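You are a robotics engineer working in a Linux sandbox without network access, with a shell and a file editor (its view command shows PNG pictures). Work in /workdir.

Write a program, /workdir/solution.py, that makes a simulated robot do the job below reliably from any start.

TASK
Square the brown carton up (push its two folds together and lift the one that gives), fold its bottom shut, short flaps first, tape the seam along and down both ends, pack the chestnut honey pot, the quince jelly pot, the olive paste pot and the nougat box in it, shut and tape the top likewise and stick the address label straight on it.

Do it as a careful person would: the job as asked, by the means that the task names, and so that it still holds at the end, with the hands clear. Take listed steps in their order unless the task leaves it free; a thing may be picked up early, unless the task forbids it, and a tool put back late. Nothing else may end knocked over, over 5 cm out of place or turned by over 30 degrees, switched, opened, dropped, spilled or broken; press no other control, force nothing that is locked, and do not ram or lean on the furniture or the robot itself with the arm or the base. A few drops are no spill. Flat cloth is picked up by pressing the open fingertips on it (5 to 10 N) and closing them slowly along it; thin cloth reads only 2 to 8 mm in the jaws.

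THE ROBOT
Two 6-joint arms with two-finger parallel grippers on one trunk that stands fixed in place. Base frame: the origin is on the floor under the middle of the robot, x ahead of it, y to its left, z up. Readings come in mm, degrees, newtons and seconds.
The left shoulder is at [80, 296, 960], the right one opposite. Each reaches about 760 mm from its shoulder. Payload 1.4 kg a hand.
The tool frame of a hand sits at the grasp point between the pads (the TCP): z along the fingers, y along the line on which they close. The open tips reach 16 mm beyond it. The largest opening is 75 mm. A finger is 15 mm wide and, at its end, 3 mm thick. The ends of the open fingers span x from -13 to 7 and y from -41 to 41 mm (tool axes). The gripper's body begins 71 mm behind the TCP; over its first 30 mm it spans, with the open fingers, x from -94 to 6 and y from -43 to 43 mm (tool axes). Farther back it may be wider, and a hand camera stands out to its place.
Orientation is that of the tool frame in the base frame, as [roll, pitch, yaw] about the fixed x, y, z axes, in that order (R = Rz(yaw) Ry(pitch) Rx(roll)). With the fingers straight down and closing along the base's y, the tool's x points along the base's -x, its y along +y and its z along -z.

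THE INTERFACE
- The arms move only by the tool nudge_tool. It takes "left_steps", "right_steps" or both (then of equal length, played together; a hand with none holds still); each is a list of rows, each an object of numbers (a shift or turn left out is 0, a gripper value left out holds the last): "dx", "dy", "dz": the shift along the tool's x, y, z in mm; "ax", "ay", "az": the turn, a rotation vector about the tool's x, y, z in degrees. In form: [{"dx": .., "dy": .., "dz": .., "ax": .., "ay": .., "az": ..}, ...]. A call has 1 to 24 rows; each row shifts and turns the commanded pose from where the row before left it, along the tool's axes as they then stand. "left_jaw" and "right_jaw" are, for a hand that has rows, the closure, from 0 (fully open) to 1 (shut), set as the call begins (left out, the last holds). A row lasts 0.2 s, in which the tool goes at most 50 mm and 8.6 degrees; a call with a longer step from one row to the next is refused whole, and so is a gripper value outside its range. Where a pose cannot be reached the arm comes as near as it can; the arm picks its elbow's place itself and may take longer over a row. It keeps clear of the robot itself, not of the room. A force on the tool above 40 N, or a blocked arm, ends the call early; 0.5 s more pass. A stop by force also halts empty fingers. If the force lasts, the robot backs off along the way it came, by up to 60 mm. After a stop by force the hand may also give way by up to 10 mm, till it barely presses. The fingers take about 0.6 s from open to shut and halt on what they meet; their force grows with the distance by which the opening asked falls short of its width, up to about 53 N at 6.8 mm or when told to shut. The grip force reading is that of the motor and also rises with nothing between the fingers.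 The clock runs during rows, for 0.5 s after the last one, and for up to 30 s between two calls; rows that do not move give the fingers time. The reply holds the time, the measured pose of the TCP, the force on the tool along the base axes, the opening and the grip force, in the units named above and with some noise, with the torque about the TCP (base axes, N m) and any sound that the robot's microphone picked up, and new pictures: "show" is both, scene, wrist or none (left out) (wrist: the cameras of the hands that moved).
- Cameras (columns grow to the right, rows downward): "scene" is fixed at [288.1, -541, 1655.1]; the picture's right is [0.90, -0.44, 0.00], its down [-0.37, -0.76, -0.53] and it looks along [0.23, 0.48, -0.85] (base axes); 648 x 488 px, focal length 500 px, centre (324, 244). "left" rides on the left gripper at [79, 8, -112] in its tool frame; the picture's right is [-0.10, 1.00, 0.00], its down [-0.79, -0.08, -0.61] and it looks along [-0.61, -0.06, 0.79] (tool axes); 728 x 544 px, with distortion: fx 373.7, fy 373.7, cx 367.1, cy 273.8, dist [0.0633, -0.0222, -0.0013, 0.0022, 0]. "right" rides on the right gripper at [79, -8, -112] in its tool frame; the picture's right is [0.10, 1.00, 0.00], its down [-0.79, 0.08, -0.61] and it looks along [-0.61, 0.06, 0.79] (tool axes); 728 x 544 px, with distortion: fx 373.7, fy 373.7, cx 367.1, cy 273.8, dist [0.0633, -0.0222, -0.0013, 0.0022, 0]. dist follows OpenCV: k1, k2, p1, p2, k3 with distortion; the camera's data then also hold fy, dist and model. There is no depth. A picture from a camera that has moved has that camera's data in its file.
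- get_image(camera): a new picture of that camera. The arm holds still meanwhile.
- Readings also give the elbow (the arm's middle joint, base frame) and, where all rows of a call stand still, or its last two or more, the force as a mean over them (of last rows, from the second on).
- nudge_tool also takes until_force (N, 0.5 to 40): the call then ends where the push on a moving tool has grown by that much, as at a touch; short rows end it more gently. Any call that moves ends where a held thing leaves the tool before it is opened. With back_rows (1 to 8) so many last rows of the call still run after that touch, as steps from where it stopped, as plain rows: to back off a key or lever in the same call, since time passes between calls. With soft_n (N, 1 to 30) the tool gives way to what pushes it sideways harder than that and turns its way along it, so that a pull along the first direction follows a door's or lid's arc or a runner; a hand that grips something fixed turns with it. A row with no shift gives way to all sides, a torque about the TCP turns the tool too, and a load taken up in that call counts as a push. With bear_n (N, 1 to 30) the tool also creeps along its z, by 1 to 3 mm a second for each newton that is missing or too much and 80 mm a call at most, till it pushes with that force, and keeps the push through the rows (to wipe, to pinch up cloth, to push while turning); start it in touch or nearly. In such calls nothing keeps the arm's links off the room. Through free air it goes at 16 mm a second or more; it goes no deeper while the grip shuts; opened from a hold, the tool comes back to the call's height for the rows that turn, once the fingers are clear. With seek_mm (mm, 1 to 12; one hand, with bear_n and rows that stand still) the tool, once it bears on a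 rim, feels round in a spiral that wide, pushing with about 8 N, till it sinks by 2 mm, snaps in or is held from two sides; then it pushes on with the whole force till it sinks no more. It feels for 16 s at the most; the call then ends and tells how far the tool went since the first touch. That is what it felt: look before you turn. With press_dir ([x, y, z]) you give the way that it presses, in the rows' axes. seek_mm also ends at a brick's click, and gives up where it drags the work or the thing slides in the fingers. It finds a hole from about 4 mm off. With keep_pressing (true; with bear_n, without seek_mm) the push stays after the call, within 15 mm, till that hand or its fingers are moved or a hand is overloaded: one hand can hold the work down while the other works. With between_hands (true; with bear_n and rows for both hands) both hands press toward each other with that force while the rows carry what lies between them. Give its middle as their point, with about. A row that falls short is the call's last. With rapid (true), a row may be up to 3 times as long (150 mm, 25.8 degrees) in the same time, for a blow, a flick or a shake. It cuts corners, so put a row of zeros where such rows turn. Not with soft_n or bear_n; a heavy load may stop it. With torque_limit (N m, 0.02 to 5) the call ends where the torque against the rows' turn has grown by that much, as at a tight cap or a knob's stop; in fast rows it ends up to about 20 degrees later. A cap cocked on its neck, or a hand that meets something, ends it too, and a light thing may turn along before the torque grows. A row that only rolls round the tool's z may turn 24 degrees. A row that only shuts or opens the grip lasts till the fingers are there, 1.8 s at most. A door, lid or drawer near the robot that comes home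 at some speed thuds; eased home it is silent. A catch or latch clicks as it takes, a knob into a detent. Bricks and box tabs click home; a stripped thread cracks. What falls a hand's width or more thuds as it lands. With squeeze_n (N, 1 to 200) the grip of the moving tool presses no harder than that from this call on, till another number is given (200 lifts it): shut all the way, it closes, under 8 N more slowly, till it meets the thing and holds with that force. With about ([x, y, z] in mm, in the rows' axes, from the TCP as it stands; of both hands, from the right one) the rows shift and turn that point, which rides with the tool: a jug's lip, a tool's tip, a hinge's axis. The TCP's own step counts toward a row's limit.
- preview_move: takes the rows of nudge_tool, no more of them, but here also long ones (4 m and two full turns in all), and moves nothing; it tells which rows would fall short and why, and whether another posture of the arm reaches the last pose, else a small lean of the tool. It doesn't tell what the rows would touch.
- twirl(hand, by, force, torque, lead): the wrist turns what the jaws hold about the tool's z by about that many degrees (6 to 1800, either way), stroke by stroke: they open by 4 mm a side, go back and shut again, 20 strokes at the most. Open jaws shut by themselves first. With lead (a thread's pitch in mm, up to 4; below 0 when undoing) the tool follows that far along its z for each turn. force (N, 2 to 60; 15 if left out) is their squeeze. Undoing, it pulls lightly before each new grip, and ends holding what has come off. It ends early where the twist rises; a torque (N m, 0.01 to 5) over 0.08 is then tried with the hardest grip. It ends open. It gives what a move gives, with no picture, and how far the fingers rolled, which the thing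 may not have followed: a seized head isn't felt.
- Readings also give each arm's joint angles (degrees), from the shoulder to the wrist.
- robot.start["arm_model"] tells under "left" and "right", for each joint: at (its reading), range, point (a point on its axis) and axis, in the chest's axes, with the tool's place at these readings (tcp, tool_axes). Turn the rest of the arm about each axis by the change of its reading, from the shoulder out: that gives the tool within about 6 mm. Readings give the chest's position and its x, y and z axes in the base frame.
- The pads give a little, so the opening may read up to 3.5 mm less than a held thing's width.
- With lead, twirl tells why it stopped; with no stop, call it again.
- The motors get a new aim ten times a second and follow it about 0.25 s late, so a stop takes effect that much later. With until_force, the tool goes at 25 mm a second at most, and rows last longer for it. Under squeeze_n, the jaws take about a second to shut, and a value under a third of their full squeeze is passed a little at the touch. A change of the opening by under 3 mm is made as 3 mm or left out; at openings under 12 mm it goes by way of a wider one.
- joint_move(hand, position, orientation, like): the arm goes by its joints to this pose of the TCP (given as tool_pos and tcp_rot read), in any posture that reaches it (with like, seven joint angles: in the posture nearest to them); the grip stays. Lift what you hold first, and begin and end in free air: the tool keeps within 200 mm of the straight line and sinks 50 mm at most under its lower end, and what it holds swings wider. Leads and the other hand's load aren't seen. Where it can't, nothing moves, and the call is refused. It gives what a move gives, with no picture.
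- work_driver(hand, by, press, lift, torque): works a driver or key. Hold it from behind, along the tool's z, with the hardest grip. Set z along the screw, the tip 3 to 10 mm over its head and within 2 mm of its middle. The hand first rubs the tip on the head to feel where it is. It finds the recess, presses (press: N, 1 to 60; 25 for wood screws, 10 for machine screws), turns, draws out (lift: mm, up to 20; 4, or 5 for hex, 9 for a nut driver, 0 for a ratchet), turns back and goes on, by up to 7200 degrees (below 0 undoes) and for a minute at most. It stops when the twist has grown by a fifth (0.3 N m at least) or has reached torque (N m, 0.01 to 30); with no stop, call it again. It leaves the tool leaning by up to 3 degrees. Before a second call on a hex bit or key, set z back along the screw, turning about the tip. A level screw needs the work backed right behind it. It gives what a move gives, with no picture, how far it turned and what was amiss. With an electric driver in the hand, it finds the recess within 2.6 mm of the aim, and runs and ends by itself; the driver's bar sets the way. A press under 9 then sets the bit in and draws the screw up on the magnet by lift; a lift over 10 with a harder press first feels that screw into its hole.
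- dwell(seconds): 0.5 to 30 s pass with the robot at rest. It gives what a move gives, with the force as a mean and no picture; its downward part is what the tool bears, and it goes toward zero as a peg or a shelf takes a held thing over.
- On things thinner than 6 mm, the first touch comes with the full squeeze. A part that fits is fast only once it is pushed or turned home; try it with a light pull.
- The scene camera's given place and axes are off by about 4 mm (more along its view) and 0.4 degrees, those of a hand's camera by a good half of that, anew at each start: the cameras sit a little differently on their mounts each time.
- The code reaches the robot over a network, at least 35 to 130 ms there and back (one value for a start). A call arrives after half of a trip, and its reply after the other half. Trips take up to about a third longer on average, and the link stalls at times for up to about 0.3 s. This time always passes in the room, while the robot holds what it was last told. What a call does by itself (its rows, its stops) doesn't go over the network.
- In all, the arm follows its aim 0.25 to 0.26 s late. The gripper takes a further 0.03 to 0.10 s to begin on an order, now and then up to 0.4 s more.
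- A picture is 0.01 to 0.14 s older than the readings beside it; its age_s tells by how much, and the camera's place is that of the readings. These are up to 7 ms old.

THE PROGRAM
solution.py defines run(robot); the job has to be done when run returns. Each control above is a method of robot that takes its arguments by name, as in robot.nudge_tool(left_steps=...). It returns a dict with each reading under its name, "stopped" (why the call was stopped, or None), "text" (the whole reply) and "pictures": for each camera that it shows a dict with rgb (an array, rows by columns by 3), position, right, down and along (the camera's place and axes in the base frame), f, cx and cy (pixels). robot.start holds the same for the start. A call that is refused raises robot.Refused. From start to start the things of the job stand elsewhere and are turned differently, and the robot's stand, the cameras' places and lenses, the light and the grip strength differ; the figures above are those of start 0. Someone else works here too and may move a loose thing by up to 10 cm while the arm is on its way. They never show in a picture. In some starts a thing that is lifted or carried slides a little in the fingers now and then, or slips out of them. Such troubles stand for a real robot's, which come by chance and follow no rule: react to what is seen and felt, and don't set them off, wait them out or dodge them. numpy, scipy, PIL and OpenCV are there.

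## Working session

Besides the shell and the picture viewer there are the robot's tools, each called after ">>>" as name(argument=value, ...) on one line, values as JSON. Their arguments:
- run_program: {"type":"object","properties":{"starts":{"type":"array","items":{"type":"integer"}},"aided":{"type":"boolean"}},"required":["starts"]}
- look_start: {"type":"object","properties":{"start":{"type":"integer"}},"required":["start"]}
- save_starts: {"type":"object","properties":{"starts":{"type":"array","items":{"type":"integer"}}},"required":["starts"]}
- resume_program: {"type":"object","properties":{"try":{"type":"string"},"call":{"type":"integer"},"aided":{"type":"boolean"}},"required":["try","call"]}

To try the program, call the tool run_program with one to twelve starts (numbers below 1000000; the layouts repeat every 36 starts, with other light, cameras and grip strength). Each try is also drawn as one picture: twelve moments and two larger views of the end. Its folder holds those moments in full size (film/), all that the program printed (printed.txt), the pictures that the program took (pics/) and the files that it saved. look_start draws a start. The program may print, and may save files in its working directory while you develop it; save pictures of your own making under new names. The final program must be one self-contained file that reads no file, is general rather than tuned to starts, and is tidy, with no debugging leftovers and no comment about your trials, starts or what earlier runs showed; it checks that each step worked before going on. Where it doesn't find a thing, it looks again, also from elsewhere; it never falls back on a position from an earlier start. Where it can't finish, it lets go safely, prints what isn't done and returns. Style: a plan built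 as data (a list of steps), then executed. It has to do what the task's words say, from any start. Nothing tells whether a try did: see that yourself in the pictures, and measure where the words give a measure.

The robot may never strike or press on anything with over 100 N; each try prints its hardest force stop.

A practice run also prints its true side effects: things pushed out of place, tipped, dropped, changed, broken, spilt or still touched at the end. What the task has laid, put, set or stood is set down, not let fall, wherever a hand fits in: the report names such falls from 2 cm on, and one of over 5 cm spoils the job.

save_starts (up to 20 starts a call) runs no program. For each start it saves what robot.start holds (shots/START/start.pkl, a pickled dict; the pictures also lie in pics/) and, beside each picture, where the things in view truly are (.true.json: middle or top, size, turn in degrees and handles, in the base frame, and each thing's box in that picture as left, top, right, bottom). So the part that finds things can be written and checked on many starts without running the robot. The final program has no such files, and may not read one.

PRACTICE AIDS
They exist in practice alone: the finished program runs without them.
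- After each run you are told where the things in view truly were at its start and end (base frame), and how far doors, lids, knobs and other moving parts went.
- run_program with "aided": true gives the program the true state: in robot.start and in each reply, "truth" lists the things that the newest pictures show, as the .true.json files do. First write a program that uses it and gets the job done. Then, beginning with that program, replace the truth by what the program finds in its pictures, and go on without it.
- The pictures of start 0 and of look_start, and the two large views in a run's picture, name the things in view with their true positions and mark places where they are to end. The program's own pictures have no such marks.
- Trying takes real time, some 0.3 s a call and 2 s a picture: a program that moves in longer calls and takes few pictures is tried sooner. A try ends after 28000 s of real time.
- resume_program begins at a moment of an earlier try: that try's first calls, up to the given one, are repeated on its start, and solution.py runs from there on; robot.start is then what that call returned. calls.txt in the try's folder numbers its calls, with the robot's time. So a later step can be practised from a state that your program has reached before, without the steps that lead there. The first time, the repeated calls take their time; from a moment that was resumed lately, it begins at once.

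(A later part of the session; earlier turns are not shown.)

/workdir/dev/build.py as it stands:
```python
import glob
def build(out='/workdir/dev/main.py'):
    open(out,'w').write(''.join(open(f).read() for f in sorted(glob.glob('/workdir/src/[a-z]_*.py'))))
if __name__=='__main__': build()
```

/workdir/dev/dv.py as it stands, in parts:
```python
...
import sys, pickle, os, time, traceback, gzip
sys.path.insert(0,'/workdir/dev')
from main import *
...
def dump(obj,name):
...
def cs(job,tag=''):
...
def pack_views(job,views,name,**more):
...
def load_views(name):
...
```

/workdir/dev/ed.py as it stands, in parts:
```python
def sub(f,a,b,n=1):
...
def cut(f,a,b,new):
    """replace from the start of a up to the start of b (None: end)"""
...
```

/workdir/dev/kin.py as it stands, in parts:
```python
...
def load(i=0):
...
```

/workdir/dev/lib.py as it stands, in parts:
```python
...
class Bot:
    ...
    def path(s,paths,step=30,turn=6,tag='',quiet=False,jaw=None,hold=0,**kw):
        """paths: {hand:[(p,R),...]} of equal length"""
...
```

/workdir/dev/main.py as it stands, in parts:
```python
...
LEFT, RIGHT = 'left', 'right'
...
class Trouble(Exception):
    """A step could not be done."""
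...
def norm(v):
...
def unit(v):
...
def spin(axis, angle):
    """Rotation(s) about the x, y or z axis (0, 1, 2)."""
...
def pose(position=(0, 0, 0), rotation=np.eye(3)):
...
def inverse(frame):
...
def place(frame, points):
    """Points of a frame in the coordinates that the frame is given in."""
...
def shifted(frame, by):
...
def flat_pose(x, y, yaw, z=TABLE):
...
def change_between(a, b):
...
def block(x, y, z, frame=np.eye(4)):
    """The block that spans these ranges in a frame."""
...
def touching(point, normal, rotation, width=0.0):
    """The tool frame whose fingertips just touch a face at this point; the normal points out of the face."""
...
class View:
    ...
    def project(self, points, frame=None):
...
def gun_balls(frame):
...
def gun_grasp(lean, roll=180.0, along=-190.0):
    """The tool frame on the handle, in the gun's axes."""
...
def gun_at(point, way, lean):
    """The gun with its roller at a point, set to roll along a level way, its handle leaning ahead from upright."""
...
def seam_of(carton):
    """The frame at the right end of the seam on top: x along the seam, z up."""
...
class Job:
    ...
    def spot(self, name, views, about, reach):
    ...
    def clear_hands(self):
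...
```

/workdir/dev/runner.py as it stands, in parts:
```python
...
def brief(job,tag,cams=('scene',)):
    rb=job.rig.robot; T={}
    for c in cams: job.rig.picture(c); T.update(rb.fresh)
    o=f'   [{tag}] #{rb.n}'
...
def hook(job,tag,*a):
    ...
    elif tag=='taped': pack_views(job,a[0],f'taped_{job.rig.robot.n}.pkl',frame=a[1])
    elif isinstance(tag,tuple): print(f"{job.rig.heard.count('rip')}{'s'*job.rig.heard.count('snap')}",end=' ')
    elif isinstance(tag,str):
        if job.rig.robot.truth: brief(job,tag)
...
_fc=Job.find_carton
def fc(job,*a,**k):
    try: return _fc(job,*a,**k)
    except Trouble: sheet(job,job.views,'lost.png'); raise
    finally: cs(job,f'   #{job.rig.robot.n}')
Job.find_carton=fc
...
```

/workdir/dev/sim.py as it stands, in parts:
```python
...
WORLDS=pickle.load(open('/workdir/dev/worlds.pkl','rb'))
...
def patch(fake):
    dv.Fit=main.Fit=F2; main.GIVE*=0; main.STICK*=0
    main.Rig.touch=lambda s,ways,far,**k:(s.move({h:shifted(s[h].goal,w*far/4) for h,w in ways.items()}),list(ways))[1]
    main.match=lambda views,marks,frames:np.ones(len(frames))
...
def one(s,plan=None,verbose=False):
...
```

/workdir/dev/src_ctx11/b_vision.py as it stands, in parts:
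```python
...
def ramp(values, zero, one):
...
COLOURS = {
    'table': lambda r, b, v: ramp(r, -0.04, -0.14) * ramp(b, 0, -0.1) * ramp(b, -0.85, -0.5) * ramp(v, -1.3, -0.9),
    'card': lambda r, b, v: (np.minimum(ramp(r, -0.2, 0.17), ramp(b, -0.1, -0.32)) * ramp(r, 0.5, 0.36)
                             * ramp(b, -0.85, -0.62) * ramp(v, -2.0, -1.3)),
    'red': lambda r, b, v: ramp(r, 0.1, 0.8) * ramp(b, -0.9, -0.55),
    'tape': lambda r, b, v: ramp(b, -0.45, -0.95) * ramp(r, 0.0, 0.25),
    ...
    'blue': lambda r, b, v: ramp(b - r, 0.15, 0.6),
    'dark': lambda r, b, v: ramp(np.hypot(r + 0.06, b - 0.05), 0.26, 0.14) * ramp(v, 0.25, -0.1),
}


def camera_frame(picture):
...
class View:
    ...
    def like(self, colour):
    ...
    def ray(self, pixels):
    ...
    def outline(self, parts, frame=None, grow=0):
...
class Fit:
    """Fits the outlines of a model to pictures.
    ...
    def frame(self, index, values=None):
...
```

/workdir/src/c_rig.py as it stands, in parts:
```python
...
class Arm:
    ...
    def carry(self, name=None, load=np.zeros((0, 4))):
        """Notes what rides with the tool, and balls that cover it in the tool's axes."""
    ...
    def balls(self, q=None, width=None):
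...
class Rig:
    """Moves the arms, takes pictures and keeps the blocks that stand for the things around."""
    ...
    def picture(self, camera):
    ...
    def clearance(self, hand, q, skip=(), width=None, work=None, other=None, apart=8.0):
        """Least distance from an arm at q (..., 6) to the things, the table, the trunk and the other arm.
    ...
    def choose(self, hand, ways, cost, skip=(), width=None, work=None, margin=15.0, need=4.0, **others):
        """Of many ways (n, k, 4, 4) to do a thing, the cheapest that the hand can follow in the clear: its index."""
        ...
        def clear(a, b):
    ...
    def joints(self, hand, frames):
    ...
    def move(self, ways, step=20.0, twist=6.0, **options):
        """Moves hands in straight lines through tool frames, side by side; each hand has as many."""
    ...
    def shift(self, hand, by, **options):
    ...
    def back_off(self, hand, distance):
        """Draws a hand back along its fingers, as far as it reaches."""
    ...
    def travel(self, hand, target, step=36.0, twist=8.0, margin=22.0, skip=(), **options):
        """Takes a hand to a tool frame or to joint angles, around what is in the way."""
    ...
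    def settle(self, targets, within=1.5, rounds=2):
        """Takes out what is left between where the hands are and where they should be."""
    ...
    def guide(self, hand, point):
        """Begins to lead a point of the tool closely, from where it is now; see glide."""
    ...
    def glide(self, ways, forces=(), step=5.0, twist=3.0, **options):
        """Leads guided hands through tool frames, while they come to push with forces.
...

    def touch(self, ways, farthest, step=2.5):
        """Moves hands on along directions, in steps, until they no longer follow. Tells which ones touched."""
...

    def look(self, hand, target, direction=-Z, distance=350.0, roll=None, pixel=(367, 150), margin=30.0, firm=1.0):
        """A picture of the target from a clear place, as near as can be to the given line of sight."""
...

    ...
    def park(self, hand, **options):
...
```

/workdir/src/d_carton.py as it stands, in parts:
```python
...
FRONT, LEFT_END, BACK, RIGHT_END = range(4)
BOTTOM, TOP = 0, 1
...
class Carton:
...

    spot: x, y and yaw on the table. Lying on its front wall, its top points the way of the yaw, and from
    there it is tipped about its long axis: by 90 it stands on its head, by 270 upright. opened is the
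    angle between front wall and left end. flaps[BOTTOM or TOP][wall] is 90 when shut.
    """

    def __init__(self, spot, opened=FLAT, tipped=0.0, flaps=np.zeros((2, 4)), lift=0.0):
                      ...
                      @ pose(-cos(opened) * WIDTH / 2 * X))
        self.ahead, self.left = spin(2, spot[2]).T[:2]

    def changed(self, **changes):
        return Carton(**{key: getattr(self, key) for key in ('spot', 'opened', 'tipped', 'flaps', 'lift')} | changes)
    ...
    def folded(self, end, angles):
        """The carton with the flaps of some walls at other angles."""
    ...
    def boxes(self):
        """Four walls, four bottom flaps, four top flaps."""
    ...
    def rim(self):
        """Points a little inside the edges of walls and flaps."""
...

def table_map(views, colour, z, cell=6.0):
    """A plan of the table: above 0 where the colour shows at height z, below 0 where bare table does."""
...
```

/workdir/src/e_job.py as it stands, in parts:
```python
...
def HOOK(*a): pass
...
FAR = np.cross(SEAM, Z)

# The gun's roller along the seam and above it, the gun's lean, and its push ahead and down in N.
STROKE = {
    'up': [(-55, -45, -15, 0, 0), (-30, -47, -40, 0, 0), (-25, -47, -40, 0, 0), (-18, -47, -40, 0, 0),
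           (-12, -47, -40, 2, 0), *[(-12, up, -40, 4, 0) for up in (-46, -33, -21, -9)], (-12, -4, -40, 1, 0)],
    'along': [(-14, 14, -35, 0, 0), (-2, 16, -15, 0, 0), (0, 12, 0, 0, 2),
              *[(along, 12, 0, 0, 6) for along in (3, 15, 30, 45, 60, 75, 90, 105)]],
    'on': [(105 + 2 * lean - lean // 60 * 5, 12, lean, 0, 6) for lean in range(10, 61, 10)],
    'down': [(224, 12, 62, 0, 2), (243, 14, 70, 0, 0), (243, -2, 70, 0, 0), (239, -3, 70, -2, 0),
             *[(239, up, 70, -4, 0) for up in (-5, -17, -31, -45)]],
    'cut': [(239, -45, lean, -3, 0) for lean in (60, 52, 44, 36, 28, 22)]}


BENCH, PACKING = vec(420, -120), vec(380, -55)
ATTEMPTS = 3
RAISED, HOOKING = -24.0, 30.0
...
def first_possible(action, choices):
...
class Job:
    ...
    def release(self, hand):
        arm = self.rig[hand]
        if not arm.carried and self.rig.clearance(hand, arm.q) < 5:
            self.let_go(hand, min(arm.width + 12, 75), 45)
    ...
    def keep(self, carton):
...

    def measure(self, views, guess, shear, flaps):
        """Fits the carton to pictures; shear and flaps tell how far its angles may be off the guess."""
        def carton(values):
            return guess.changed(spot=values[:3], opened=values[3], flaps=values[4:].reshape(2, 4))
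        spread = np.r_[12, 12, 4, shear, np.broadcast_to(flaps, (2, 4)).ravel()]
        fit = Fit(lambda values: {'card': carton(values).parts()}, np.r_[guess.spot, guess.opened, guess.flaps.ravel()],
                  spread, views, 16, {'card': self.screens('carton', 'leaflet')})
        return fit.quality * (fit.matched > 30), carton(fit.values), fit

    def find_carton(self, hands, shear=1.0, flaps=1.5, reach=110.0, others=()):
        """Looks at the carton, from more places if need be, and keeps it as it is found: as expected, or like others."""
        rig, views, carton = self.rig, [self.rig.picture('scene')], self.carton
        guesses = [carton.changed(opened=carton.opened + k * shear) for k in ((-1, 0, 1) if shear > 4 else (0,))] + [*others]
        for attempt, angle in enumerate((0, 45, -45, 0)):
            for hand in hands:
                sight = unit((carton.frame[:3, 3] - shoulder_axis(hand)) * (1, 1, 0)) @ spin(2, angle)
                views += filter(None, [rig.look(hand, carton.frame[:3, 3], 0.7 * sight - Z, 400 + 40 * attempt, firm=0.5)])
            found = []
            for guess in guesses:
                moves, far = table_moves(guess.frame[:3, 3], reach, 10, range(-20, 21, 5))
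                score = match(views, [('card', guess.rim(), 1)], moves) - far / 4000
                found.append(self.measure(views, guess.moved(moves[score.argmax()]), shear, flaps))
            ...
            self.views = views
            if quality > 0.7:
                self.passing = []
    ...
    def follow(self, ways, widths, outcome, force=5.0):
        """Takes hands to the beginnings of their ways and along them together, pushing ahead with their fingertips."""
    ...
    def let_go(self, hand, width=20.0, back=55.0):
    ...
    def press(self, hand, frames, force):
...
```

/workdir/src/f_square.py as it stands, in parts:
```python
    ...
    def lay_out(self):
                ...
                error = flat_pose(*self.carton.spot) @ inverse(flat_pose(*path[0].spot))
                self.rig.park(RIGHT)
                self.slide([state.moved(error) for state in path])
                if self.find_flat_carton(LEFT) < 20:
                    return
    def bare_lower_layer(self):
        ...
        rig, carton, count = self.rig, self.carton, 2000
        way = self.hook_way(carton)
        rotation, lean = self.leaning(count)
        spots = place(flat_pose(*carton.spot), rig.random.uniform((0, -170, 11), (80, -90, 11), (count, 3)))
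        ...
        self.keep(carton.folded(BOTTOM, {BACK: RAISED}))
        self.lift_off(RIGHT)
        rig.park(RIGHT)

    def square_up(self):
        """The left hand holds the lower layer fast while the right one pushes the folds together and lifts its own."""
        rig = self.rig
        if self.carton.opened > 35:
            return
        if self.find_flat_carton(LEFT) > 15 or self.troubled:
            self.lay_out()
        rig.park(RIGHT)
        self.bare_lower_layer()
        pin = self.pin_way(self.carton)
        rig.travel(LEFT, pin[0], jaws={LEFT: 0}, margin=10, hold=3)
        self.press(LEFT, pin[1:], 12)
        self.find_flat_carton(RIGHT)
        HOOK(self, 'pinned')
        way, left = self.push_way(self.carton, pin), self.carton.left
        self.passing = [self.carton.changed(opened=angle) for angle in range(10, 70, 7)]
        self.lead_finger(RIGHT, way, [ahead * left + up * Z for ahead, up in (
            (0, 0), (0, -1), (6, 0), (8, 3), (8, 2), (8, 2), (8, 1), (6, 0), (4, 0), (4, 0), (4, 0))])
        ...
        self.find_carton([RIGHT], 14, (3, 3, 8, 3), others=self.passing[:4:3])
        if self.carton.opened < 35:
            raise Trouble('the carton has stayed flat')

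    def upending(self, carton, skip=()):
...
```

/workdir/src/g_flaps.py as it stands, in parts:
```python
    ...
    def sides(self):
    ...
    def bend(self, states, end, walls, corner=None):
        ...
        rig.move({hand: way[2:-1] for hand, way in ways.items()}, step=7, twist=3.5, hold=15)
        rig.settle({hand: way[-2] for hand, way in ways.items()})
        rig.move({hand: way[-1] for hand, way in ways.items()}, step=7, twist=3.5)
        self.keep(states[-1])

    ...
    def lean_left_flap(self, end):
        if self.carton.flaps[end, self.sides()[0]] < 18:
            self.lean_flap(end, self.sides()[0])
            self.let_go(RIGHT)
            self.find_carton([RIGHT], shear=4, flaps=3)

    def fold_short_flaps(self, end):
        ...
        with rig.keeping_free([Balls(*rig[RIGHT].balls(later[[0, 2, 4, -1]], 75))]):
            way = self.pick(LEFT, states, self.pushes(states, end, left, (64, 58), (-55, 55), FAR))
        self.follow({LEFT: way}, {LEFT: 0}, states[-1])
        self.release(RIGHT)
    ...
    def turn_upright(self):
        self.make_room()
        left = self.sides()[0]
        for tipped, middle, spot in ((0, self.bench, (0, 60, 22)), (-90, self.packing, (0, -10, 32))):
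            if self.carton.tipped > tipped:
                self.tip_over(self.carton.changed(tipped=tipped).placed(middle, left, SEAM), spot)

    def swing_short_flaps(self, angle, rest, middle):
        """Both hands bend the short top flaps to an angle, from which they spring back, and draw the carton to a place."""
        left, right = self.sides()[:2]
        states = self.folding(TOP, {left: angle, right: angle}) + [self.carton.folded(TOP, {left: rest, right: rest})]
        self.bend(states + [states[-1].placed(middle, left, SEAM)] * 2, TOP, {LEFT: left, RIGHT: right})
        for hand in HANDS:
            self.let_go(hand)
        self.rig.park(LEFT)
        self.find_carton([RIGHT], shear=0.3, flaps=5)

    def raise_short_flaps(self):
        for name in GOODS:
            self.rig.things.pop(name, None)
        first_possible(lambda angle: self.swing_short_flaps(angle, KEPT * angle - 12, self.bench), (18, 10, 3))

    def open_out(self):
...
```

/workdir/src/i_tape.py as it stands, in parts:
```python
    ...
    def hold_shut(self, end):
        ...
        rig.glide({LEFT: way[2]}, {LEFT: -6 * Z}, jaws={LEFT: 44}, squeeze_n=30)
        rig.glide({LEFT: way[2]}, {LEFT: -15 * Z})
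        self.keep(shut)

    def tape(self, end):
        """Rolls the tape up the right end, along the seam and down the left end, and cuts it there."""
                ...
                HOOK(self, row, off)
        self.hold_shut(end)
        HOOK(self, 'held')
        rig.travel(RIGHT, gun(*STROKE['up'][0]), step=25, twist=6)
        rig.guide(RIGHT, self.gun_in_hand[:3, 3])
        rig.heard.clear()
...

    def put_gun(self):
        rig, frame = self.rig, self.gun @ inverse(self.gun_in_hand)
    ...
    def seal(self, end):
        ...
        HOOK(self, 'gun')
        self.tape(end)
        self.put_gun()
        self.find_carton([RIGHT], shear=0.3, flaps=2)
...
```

```bash
cd /workdir; grep -h "^table" runs/084_*/log.txt; grep -H "^tape seen\|^label seen" runs/084_*/log.txt | cut -c10-; cat > /tmp/v.py <<'EOF'
import sys,glob; sys.path.insert(0,'/workdir/dev')
from dv import *
ims=[]
for s in sys.argv[1:]:
    for f in sorted(glob.glob(f'/workdir/runs/{s}/taped_*.pkl'),key=lambda f:int(f.split('_')[-1][:-4])):
        o=load_views(f)
        for v in o['views'][:1]:
            c=v.project(o['frame'][None,:3,3])[0].astype(int); im=cv2.copyMakeBorder(v.rgb[:,:,::-1],300,300,300,300,0)[c[1]+300-110:c[1]+300+110,c[0]+300-110:c[0]+300+110].copy()
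            cv2.putText(im,s[9:]+' '+f.split('_')[-1][:-4],(3,14),0,.5,(255,0,255),1); ims.append(im)
ims+=[ims[0]*0]*(-len(ims)%6)
cv2.imwrite('/workdir/v/t.png',np.vstack([np.hstack(ims[i:i+6]) for i in range(0,len(ims),6)]))
EOF
python /tmp/v.py 084_start3 084_start5 084_start10 084_start13
```

```text
table 158.0 546.0 bench [ 370. -120.] [370. -55.]
table 258.0 382.0 bench [ 420. -120.] [380. -55.]
table 202.0 438.0 bench [ 420. -120.] [380. -55.]
table 206.0 438.0 bench [ 420. -120.] [380. -55.]
table 350.0 534.0 bench [ 455. -110.] [455. -10.]
table 250.0 490.0 bench [ 420. -120.] [380. -55.]
start10/log.txt:tape seen [2.5 9.2 9.2 9.2]
start13/log.txt:tape seen [9.2 9.2 8.7 9.2]
start3/log.txt:tape seen [9.2 9.2 8.5 0.5]
start5/log.txt:tape seen [9.2 9.2 8.3 9.2]
start5/log.txt:tape seen [0.8 9.2 6.9 9.2]
start5/log.txt:label seen 1.0 [ 0.4 -0.9 -3.6 -0.2]
```

View /workdir/v/t.png

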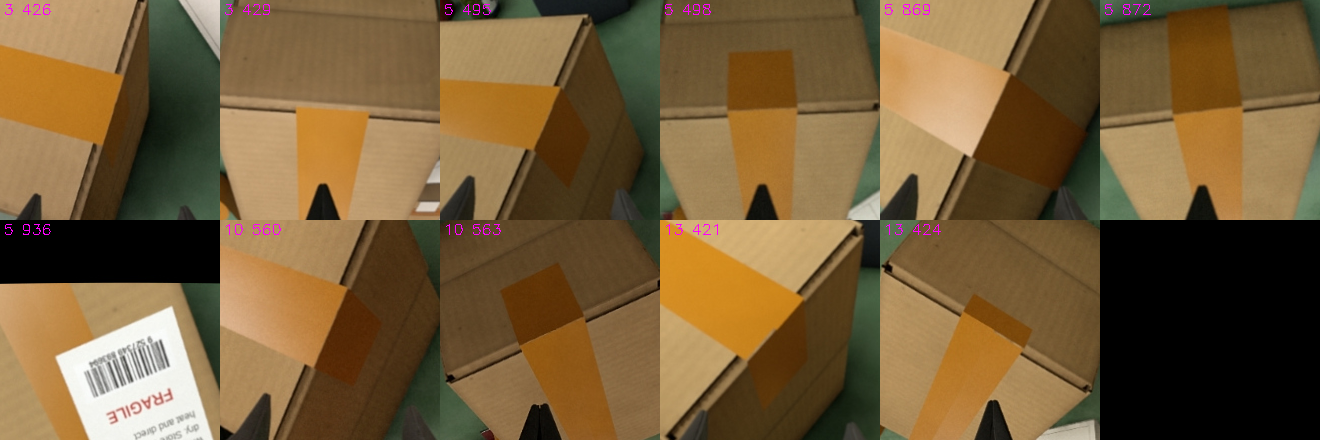

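View /workdir/runs/084_start5/lost.png

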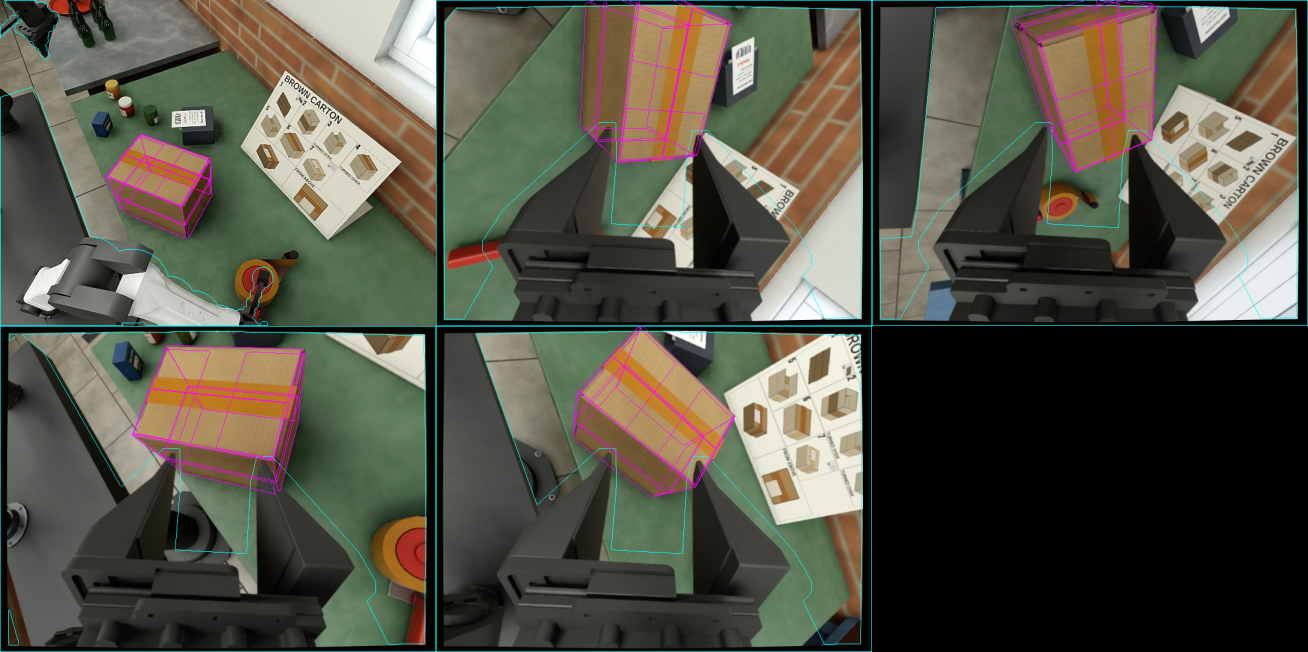

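```bash
cd /workdir; sed -n '/^class View/,/^def rim_samples/p' src/b_vision.py | grep -v '^$' | head -60; cat > /tmp/t.py <<'EOF'
import sys; sys.path.insert(0,'/workdir/dev')
from sim import *
job,n,T=pickle.load(open('/workdir/runs/084_start10/ck_1.pkl','rb'))
print(job.rig.things['leaflet'][0].frame[:3,3],WORLDS[10]['leaflet'][0].frame[:3,3],[(k,t.get('centre')) for k,t in T.items() if 'leaf' in k])
print([(s,int(w['leaflet'][0].frame[0,3]-w['front']),int(w['label'][0,3]-w['front'])) for s,w in (WORLDS.items() if isinstance(WORLDS,dict) else enumerate(WORLDS)) if w['front']<210])
job,n,T=pickle.load(open('/workdir/runs/084_start30/ck_8.pkl','rb')); rig=job.rig
seam=seam_of(job.carton); G=inverse(gun_grasp(15)); rig[RIGHT].carry('gun',gun_balls(G))
for al in (60,75,90,105):
    q=rig.joints(RIGHT,(gun_at(place(seam,(al,0,12)),seam[:3,0],0.)@inverse(G))[None])[0]
    m,r=rig[RIGHT].balls(q,22); o,ro=rig[LEFT].balls(vec(37,25,96,28,75,-20),44); d=norm(m[:,None]-o)-r[:,None]-ro; print(al,d.min().round(),np.unravel_index(d.argmin(),d.shape),d.shape)
EOF
python /tmp/t.py
```

```text
class View:
    """A picture free of distortion, with the camera's frame and the pixels that tell nothing."""
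    def __init__(self, camera, picture, cast):
        self.camera, self.read = camera, camera_frame(picture)
        self.frame, self.q = self.read, None
        self.focal, self.centre = vec(picture['f'], picture.get('fy', picture['f'])), vec(picture['cx'], picture['cy'])
        self.rgb = np.ascontiguousarray(picture['rgb'])
        self.hidden = np.zeros(self.rgb.shape[:2], np.uint8)
        if 'dist' in picture:
            lens = np.array([[self.focal[0], 0, self.centre[0]], [0, self.focal[1], self.centre[1]], [0, 0, 1]])
            self.rgb = cv2.undistort(self.rgb, lens, np.array(picture['dist'], float))
            inside = cv2.undistort(255 - self.hidden, lens, np.array(picture['dist'], float))
            self.hidden = cv2.dilate((inside < 250).astype(np.uint8), np.ones((5, 5)))
        self.colours = log_colours(self.rgb) - cast.astype(np.float32)
        self.likeness = {}
    def like(self, colour):
        if colour not in self.likeness:
            self.likeness[colour] = COLOURS[colour](*np.moveaxis(self.colours, 2, 0)).astype(np.float32)
        return self.likeness[colour]
    def local(self, points, frame=None):
        frame = self.frame if frame is None else frame
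        return (np.asarray(points, float) - frame[:3, 3]) @ frame[:3, :3]
    def project(self, points, frame=None):
        local = self.local(points, frame)
        return local[..., :2] / np.maximum(local[..., 2:], 8) * self.focal + self.centre
    def ray(self, pixels):
        flat = (np.asarray(pixels, float) - self.centre) / self.focal
        return unit(np.concatenate([flat, np.ones(flat.shape[:-1] + (1,))], -1) @ self.frame[:3, :3].T)
    def on_level(self, pixels, z):
        ray = self.ray(pixels)
        return self.frame[:3, 3] + ray * (z - self.frame[2, 3]) / ray[..., 2:]
    def outline(self, parts, frame=None, grow=0):
        mask = np.zeros_like(self.hidden)
        for part in parts:
            if self.local(part, frame)[:, 2].max() > 8:
                hull = cv2.convexHull(np.clip(self.project(part, frame) * 8, -2e5, 2e5).astype(np.int32))
                cv2.fillConvexPoly(mask, hull, 1, shift=3)
        return cv2.dilate(mask, np.ones((2 * grow + 1,) * 2)) if grow else mask
    def hide_balls(self, middles, radii):
        for pixel, depth, radius in zip(self.project(middles), self.local(middles)[:, 2], radii):
            if depth > radius + 20 and np.abs(pixel).max() < 3000:
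                cv2.circle(self.hidden, tuple(int(p) for p in pixel), int((radius + 5) * self.focal[0] / depth), 1, -1)
    def at(self, image, pixels, outside=0.0, order=1):
        return map_coordinates(image, [pixels[..., 1], pixels[..., 0]], order=order, cval=outside)
    def sees(self, points):
        return (self.at(self.hidden, self.project(points), 1, 0) == 0) & (self.local(points)[..., 2] > 20)
    def sample(self, colour, points):
        """How much of the colour shows at these points; 0 where they can't be seen."""
        return self.at(self.like(colour), self.project(points)) * self.sees(points)
def rim_samples(view, frame, parts, hidden, gap):
[ 690.3 -120.   847.1] [ 795.4 -388.4  847.1] [('leaflet', [690.0, -118.0, 853.0])]
[(3, 546, 253), (4, 577, 253), (6, 499, 261), (10, 595, 225), (11, 592, 306), (16, 544, 253), (17, 560, 307), (18, 552, 253), (19, 511, 235), (24, 518, 227), (25, 553, 257), (28, 587, 277), (31, 542, 253), (34, 552, 307)]
60 111.0 (np.int64(47), np.int64(51)) (69, 52)
75 96.0 (np.int64(47), np.int64(51)) (69, 52)
90 82.0 (np.int64(47), np.int64(51)) (69, 52)
105 68.0 (np.int64(47), np.int64(51)) (69, 52)
```

```bash
cd /workdir; cat > /tmp/e2.py <<'EOF'
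import sys; sys.path.insert(0,'/workdir/dev')
from ed import *
sub('b_vision.py',"ramp(v, 0.25, -0.1),\n}\n","ramp(v, 0.25, -0.1),\n    'taped card': lambda *tint: np.minimum(COLOURS['card'](*tint) + COLOURS['tape'](*tint), 1),\n}\n")
cut('b_vision.py',"    def ray(self, pixels):","    def outline(self","")
sub('e_job.py','if not arm.carried and self.rig.clearance(hand, arm.q) < 5:','if not arm.carried and (arm.taken_at is not None or self.rig.clearance(hand, arm.q) < 5):')
cut('e_job.py','    def measure(self','    def find_carton(self','''    def measure(self, views, guess, shear, flaps):
        """Fits the carton to pictures; shear and flaps tell how far its angles may be off the guess."""
        def carton(values):
            return guess.changed(spot=values[:3], opened=values[3], flaps=values[4:].reshape(2, 4))

        def fitted(start):
            return Fit(lambda values: {'taped card': carton(values).parts()}, np.r_[start.spot, start.opened, start.flaps.ravel()],
                       np.r_[12, 12, 4, shear, spread.ravel()], views, 16, {'taped card': screens})
        spread, screens = np.where(guess.flaps == 90, 0.01, flaps), self.screens('carton', 'leaflet')
        fit = fitted(guess)
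        end = guess.upper_end
        swung = swing_flaps(carton(fit.values), end, np.flatnonzero(spread[end] > 2), fit)
        if np.abs(swung.flaps - carton(fit.values).flaps).max() > 5:
            fit = max(fit, fitted(swung), key=lambda one: one.quality)
        found = carton(fit.values)
        return fit.quality * (fit.matched > 30), found.changed(flaps=np.where(guess.flaps == 90, 90, found.flaps)), fit

''')
sub('e_job.py',"for attempt, angle in enumerate((0, 45, -45, 0)):","for angle, distance, enough in ((0, 400, 0.8), (45, 440, 0.75), (-45, 480, 0.65), (0, 520, 0.55)):")
sub('e_job.py',"400 + 40 * attempt, firm=0.5)","distance, firm=0.5)")
sub('e_job.py',"            if quality > 0.7:","            if quality > enough:")
sub('e_job.py',"[('card', guess.rim(), 1)]","[('taped card', guess.rim(), 1)]")
sub('d_carton.py',"        self.ahead, self.left = spin(2, spot[2]).T[:2]\n","        self.ahead, self.left = spin(2, spot[2]).T[:2]\n        self.upper_end = TOP if tipped < 0 else BOTTOM\n")
sub('d_carton.py',"by 270 upright","by -90 upright")
sub('d_carton.py','def table_map(views','''def swing_flaps(carton, end, walls, fit):
    """The carton with these flaps swung to where it covers the most card and the least else in a fit's pictures."""
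    gains = [(view.like('taped card') - view.like('table') - view.like('white')) * (hidden['taped card'] == 0)
             * (norm(view.frame[:3, 3] - carton.frame[:3, 3]) / view.focal[0]) ** 2 for view, hidden in zip(fit.views, fit.hidden)]
    frames = [fit.frame(index) for index in range(len(gains))]
    for wall in walls:
        index, was = 4 + 4 * end + wall, carton.flaps[end, wall]
        angles = np.r_[was, np.arange(-42, 90, 6)]
        score, parts = -25 * np.abs(angles - was), carton.parts()
        flaps = [carton.folded(end, {wall: angle}).parts()[index] for angle in angles]
        for view, frame, gain in zip(fit.views, frames, gains):
            open_gain = gain * (view.outline(parts[:index] + parts[index + 1:], frame) == 0)
            score += [open_gain[view.outline([flap], frame) > 0].sum() for flap in flaps]
        carton = carton.folded(end, {wall: angles[score.argmax()]})
    return carton


def table_map(views''')
# squaring
cut('f_square.py','''        self.lift_off(RIGHT)
        rig.park(RIGHT)
''','''        self.lead_finger(RIGHT, way, [ahead * left''','''        self.lift_off(RIGHT)
        rig.back_off(LEFT, 30)
        self.find_flat_carton(RIGHT)

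    def square_up(self):
        """The left hand holds the lower layer fast while the right one pushes the folds together and lifts its own."""
        rig = self.rig
        if self.carton.opened > 35:
            return
        if self.find_flat_carton(LEFT) > 15 or self.troubled:
            self.lay_out()
        if self.carton.flaps[BOTTOM, BACK] > RAISED / 2:
            self.bare_lower_layer()
        rig.park(RIGHT)
        pin, way = first_possible(lambda _: (pin := self.pin_way(self.carton), self.push_way(self.carton, pin)), range(4))
        rig.travel(LEFT, pin[0], jaws={LEFT: 0}, margin=10, hold=3)
        self.press(LEFT, pin[1:], 12)
        HOOK(self, 'pinned')
        left, self.passing = self.carton.left, [self.carton.changed(opened=angle) for angle in range(10, 70, 7)]
''')
sub('f_square.py',"        way = self.hook_way(carton)\n","        rig.park(RIGHT)\n        way = self.hook_way(carton)\n")
sub('f_square.py',"        if self.carton.opened < 35:\n","        if self.carton.opened < 35:\n            self.keep(self.carton.folded(BOTTOM, {BACK: RAISED * (self.carton.opened > 8)}))\n")
# flaps
sub('g_flaps.py',"self.pushes(states, end, left, (64, 58), (-55, 55), FAR))\n        self.follow({LEFT: way}, {LEFT: 0}, states[-1])","self.pushes(states, end, left, (40, 32), (-55, 55), FAR))\n        self.follow({LEFT: way}, {LEFT: 0}, states[-1], 6)")
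sub('g_flaps.py',"""        rig.settle({hand: way[-2] for hand, way in ways.items()})
""","""        rig.settle({hand: way[-2] for hand, way in ways.items()})
        print('   bent', *[change_between(rig[hand].tool, way[-2]) for hand, way in ways.items()], *[rig[hand].force for hand in ways])
""")
sub('g_flaps.py','''        if self.carton.flaps[end, self.sides()[0]] < 18:
            self.lean_flap(end, self.sides()[0])
            self.let_go(RIGHT)
            self.find_carton([RIGHT], shear=4, flaps=3)
''','''        left = self.sides()[0]
        if self.carton.flaps[end, left] < 18:
            self.spread_long_flaps(end, -2 if self.troubled else 2.5)
            self.lean_flap(end, left)
            self.let_go(RIGHT)
            self.find_carton([RIGHT], shear=4, flaps=3)
        if self.carton.flaps[end, left] < 18:
            raise Trouble('the short flap does not go in')

    def spread_long_flaps(self, end, most):
        """Bends the long flaps out if they lean in by more than an angle, so that the short ones pass between them."""
        for wall in self.sides()[2:]:
            if self.carton.flaps[end, wall] > most:
                states = self.folding(end, {wall: -20}, {wall: -8})
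                self.let_go(first_possible(lambda hand: self.bend(states, end, {hand: wall}) or hand, (RIGHT, LEFT)))
                self.clear_hands()
''')
sub('g_flaps.py',"            self.rig.things.pop(name, None)\n","            self.rig.things.pop(name, None)\n        self.spread_long_flaps(TOP, 1.3)\n")
# feel
cut('c_rig.py','    def touch(self, ways','    def look(self','''    def feel(self, hand, frame, push, farthest=28.0, step=3.5):
        """Leads a guided hand on from a frame the way of a push, till it no longer follows. Tells how far it has got."""
        way, went = unit(push), []
        for depth in np.arange(0, farthest, step):
            went.append(depth - self.glide({hand: shifted(frame, depth * way)}, {hand: push})[hand][:3] @ way)
            if len(went) > 2 and went[-1] - went[-3] < step and depth - went[-1] > 3:
                break
        print('   feel', np.array(went), self[hand].force @ way)
        return went[-1]

''')
cut('e_job.py',"# The gun's roller along","BENCH, PACKING",'''# The gun's roller along the seam and above it, the gun's lean, and its push ahead and down in N.
STROKE = {
    'to the end': [(-55, -45, -15, 0, 0), (-32, -47, -40, 0, 0), (-26, -47, -40, 0, 0), (-20, -47, -40, 1, 0)],
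    'up': [*[(-20, up, -40, 4, 0) for up in (-46, -33, -21, -9)], (-20, -4, -40, 1, 0), (-22, 14, -35, 0, 0)],
    'along': [(-2, 16, -15, 0, 0), (0, 12, 0, 0, 2), *[(along, 12, 0, 0, 6) for along in (3, 15, 30, 45, 60, 75, 90, 105)]],
    'on': [(105 + 2 * lean - lean // 60 * 5, 12, lean, 0, 6) for lean in range(10, 61, 10)],
    'round the edge': [(224, 12, 62, 0, 2), (246, 14, 70, 0, 0), (248, -2, 70, 0, 0), (246, -9, 70, -1, 0)],
    'down': [(246, up, 70, -4, 0) for up in (-9, -21, -33, -45)],
    'cut': [(246, -45, lean, -3, 0) for lean in (60, 52, 44, 36, 28, 22)]}

''')
cut('i_tape.py','    def tape(self, end):','    def put_gun','''    def holding(self, row, by=0.0):
        """The right hand's frame for a row of the stroke, shifted along the seam."""
        seam = seam_of(self.carton)
        return gun_at(place(seam, (row[0] + by, 0, row[1])), seam[:3, 0], float(row[2])) @ inverse(self.gun_in_hand)

    def roll(self, rows, by=0.0):
        for row in rows:
            off = self.rig.glide({RIGHT: self.holding(row, by)}, {RIGHT: row[3] * seam_of(self.carton)[:3, 0] - row[4] * Z})
            HOOK(self, row, off)

    def roll_up_to_wall(self, rows):
        """Goes through rows and on till the roller bears on the end wall. Tells how far along the seam it went on."""
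        self.roll(rows[:-1])
        return rows[-1][3] * self.rig.feel(RIGHT, self.holding(rows[-1]), rows[-1][3] * seam_of(self.carton)[:3, 0])

    def hold_beside_seam(self):
        """The left fingertips hold the carton down where the gun can pass them."""
        rig, count = self.rig, 3000
        rotation, lean = self.leaning(count, 0.6)
        spots = place(seam_of(self.carton), rig.random.uniform((110, -70, 0), (190, -45, 0), (count, 3)))
        ways = np.stack([touching(spots + height * Z, Z, rotation) for height in (40, 0, 0, 0)], 1)
        passing = rig.joints(RIGHT, np.array([*map(self.holding, STROKE['round the edge'][:2] + STROKE['cut'][::3])]))
        way = ways[rig.choose(LEFT, ways, 0.2 * lean, ['carton'], 0, self.carton.boxes(), 25, other=passing)]
        rig.travel(LEFT, way[0], jaws={LEFT: 0}, margin=15)
        self.press(LEFT, way[:2], 12)

    def tape(self):
        """Rolls the tape up the right end, along the seam and down the left end, and cuts it there."""
        rig = self.rig
        rig.travel(RIGHT, self.holding(STROKE['to the end'][0]), step=25, twist=6)
        rig.guide(RIGHT, self.gun_in_hand[:3, 3])
        rig.heard.clear()
        HOOK(self, 'inhand')
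        self.roll(STROKE['up'], self.roll_up_to_wall(STROKE['to the end']))
        self.roll(STROKE['along'])
        self.lift_off(LEFT)
        rig.park(LEFT)
        HOOK(self, 'inhand')
        self.roll(STROKE['on'])
        self.hold_beside_seam()
        wall = self.roll_up_to_wall(STROKE['round the edge'])
        self.roll(STROKE['down'], wall)
        torn = rig.heard.count('snap')
        for row in STROKE['cut']:
            if rig.heard.count('snap') == torn:
                self.roll([row], wall)
                lean = row[2]
        self.roll([(258, -42, lean - 3, 0, 0), (275, -37, 35, 0, 0)], wall)
        HOOK(self, 'inhand')
        self.lift_off(LEFT)
        rig.park(LEFT)
        rig.shift(RIGHT, 90 * Z)
        print('rips', rig.heard.count('rip'), torn, rig.heard.count('snap'))

''')
sub('i_tape.py',"""        self.tape(end)
""","""        self.hold_shut(end)
        HOOK(self, 'held')
        self.tape()
""")
sub('i_tape.py','{LEFT: -15 * Z}','{LEFT: -12 * Z}')
cut('/workdir/dev/runner.py',"    elif isinstance(tag,tuple)","    elif isinstance(tag,str)",'''    elif tag=='inhand':
        v=job.rig.picture(RIGHT); job.rig.picture('scene'); pack_views(job,[v],f'inhand_{job.rig.robot.n}.pkl',tool=job.rig[RIGHT].tool,G=job.gun_in_hand); brief(job,tag,())
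    elif isinstance(tag,tuple):
        S=seam_of(job.carton); r=job.rig[RIGHT]; l=job.rig[LEFT]; I=lambda v:' '.join(str(int(round(x))) for x in v)
        print('  row',I(tag[:3]),'|',I(place(inverse(S)@r.tool,r.point)),'| F',I(r.force@S[:3,:3]),'| L',I(l.force@S[:3,:3]),f"| {job.rig.heard.count('rip')}{'s'*job.rig.heard.count('snap')}")
''')
sub('/workdir/dev/runner.py',"""    try: return _fc(job,*a,**k)
""","""    was,things=job.carton,dict(job.rig.things)
    try: return _fc(job,*a,**k)
""")
sub('/workdir/dev/runner.py',"finally: cs(job,f'   #{job.rig.robot.n}')","finally: cs(job,f'   #{job.rig.robot.n} v{len(job.views)}'); pack_views(job,job.views,f'fc_{job.rig.robot.n}.pkl',was=was,things=things,a=a,k={x:y for x,y in k.items() if x!='others'},got=job.carton)")
sub('/workdir/dev/runner.py',"rb=job.rig.robot; T={}\n","rb=job.rig.robot; T={} if cams else dict(rb.fresh)\n")
sub('/workdir/dev/sim.py',"    main.Rig.touch=lambda s,ways,far,**k:(s.move({h:shifted(s[h].goal,w*far/4) for h,w in ways.items()}),list(ways))[1]","    main.Rig.feel=lambda *a:7.0; main.swing_flaps=lambda c,*a:c")
EOF
python /tmp/e2.py; python dev/build.py; grep -n "\.ray(\|on_level" src/*.py; cat > /tmp/w.py <<'EOF'
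import sys,json,glob; sys.path.insert(0,'/workdir/dev')
from sim import *
for s in range(36):
    T={}
    for f in glob.glob(f'/workdir/shots/{s}/pics/*.true.json'):
        d=json.load(open(f)); T.update({t['name']:t for t in (d if isinstance(d,list) else d.get('things',d.get('truth')))})
    w=WORLDS[s]; l=T.get('leaflet')
    if s==10: l=dict(centre=[690,-118],yaw=-90)
    if l:
        was=w['leaflet'][0].frame[:2,3]
        if norm(was-l['centre'][:2])>30: print(s,was,l['centre'],l['yaw']); w['leaflet']=[block((-4,120),(-218,218),(0,305),flat_pose(*l['centre'][:2],l['yaw']+90)@pose(-102*X)@pose(rotation=spin(1,18)))]
    if w['leaflet'][0].frame[0,3]<725: w['front']=155.; print('front',s)
pickle.dump(WORLDS,open('/workdir/dev/worlds.pkl','wb'))
EOF
python /tmp/w.py
```

```text
front 6
10 [ 795.4 -388.4] [690, -118] -90
front 10
front 19
front 24
```

```bash
cd /workdir && ls && wc -l src/*.py && python dev/build.py && cat dev/stub.sh && cat dev/lg.sh && cat dev/runner.py
```

```text
dev
pics
runs
shots
solution.py
src
start0
v
   315 src/a_geom.py
   232 src/b_vision.py
   410 src/c_rig.py
   178 src/d_carton.py
   139 src/d_things.py
   276 src/e_job.py
   251 src/f_square.py
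   254 src/g_flaps.py
   128 src/h_goods.py
   164 src/i_tape.py
    77 src/j_label.py
    38 src/k_run.py
  2462 total
#!/bin/bash
cat > /workdir/solution.py <<F
import os; os.environ['OPENBLAS_NUM_THREADS']='1'
import sys; sys.path.insert(0,'/workdir/dev')
from runner import *
def run(robot): go(robot$1)
F
#!/bin/bash
# lg.sh run step [lines]
awk -v s=">> $2 " 'index($0,s)==1{p=1;print;next} /^>> /{p=0} p' /workdir/runs/$1/log.txt | grep -v "^   off\|clear per\|  best room" | sed 's/  */ /g; s/\[ /[/g' | cut -c1-${W:-170} | head -${3:-30}
from dv import *
import contextlib
def brief(job,tag,cams=('scene',)):
    rb=job.rig.robot; T={} if cams else dict(rb.fresh)
    for c in cams: job.rig.picture(c); T.update(rb.fresh)
    o=f'   [{tag}] #{rb.n}'
    for n,t in sorted(T.items(),key=lambda k:(k[0].split()[-2:],k[0])):
        c=[int(v) for v in t.get('centre',[])]
        if n=='brown carton': o+=f" C{c} y{t['yaw']:.0f} t{t['tilt']}"
        elif 'flap' in n or n.endswith('left wall'): o+=' '+''.join(w[0] for w in n.split()[2:]).replace('bf','B').replace('tf','T')+f"{t['now']:.0f}"
        elif c and 'carton' not in n:
            key=(c,round(t.get('yaw',0)),t.get('tilt',0)); was=SEEN.get(n); SEEN[n]=key
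            if was is not None and (norm(np.subtract(c,was[0]))>3 or abs(key[2]-was[2])>3): o+=f" !{n[:12]}{c} y{key[1]} t{key[2]}"
    print(o.replace(', ',','))
SEEN={}
def hook(job,tag,*a):
    if tag=='finger':
        h=a[0]; arm=job.rig[h]; F=flat_pose(*job.carton.spot); print('   ',h[0],'tip',place(inverse(F)@arm.tool,arm.point),'miss',a[1]@F[:3,:3],'F',arm.force@F[:3,:3])
    elif tag=='taped': pack_views(job,a[0],f'taped_{job.rig.robot.n}.pkl',frame=a[1])
    elif tag=='inhand':
        v=job.rig.picture(RIGHT); job.rig.picture('scene'); pack_views(job,[v],f'inhand_{job.rig.robot.n}.pkl',tool=job.rig[RIGHT].tool,G=job.gun_in_hand); brief(job,tag,())
    elif isinstance(tag,tuple):
        S=seam_of(job.carton); r=job.rig[RIGHT]; l=job.rig[LEFT]; I=lambda v:' '.join(str(int(round(x))) for x in v)
        print('  row',I(tag[:3]),'|',I(place(inverse(S)@r.tool,r.point)),'| F',I(r.force@S[:3,:3]),'| L',I(l.force@S[:3,:3]),f"| {job.rig.heard.count('rip')}{'s'*job.rig.heard.count('snap')}")
    elif isinstance(tag,str):
        if job.rig.robot.truth: brief(job,tag)
        if tag in('pinned','raised','held'):
            for h in HANDS: rep(job,h,'      ')
_fc=Job.find_carton
def fc(job,*a,**k):
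    was,things=job.carton,dict(job.rig.things)
    try: return _fc(job,*a,**k)
    except Trouble: sheet(job,job.views,'lost.png'); raise
    finally: cs(job,f'   #{job.rig.robot.n} v{len(job.views)}'); pack_views(job,job.views,f'fc_{job.rig.robot.n}.pkl',was=was,things=things,a=a,k={x:y for x,y in k.items() if x!='others'},got=job.carton)
Job.find_carton=fc
def go(robot,resume=None,until=None,plan=None):
    main.HOOK=hook; t=time.time(); plan=plan or PLAN; msg='done'
    with open('log.txt','w',buffering=1) as f, contextlib.redirect_stdout(f):
        if resume: job=restore(robot,resume[0],str(resume[1])); first=resume[1]+1; job.views=[]
        else: job=begin(robot); first=0
        for n,tr in job.rig.robot.truth.items():
            if 'centre' in tr: SEEN[n]=([int(v) for v in tr['centre']],round(tr.get('yaw',0)),tr.get('tilt',0))
        for k,(name,step,*a) in list(enumerate(plan))[first:until]:
            print(f'>> {k} {name} {time.time()-t:.0f}s')
            try: job.attempt(step,*a) if hasattr(job,'attempt') else step(job,*a)
            except Exception as e:
                msg=f'{k} {name}: {e!r} @'+'/'.join(f'{x.name}' for x in traceback.extract_tb(e.__traceback__)[1:]); print(msg)
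                if not isinstance(e,Trouble): traceback.print_exc(file=f)
                brief(job,'fail',('scene',LEFT,RIGHT)); break
            if k and job.rig.robot.truth: brief(job,'end')
            save(job,str(k))
    print(msg,f'{time.time()-t:.0f}s cpu{time.process_time():.0f}')
    return job
```

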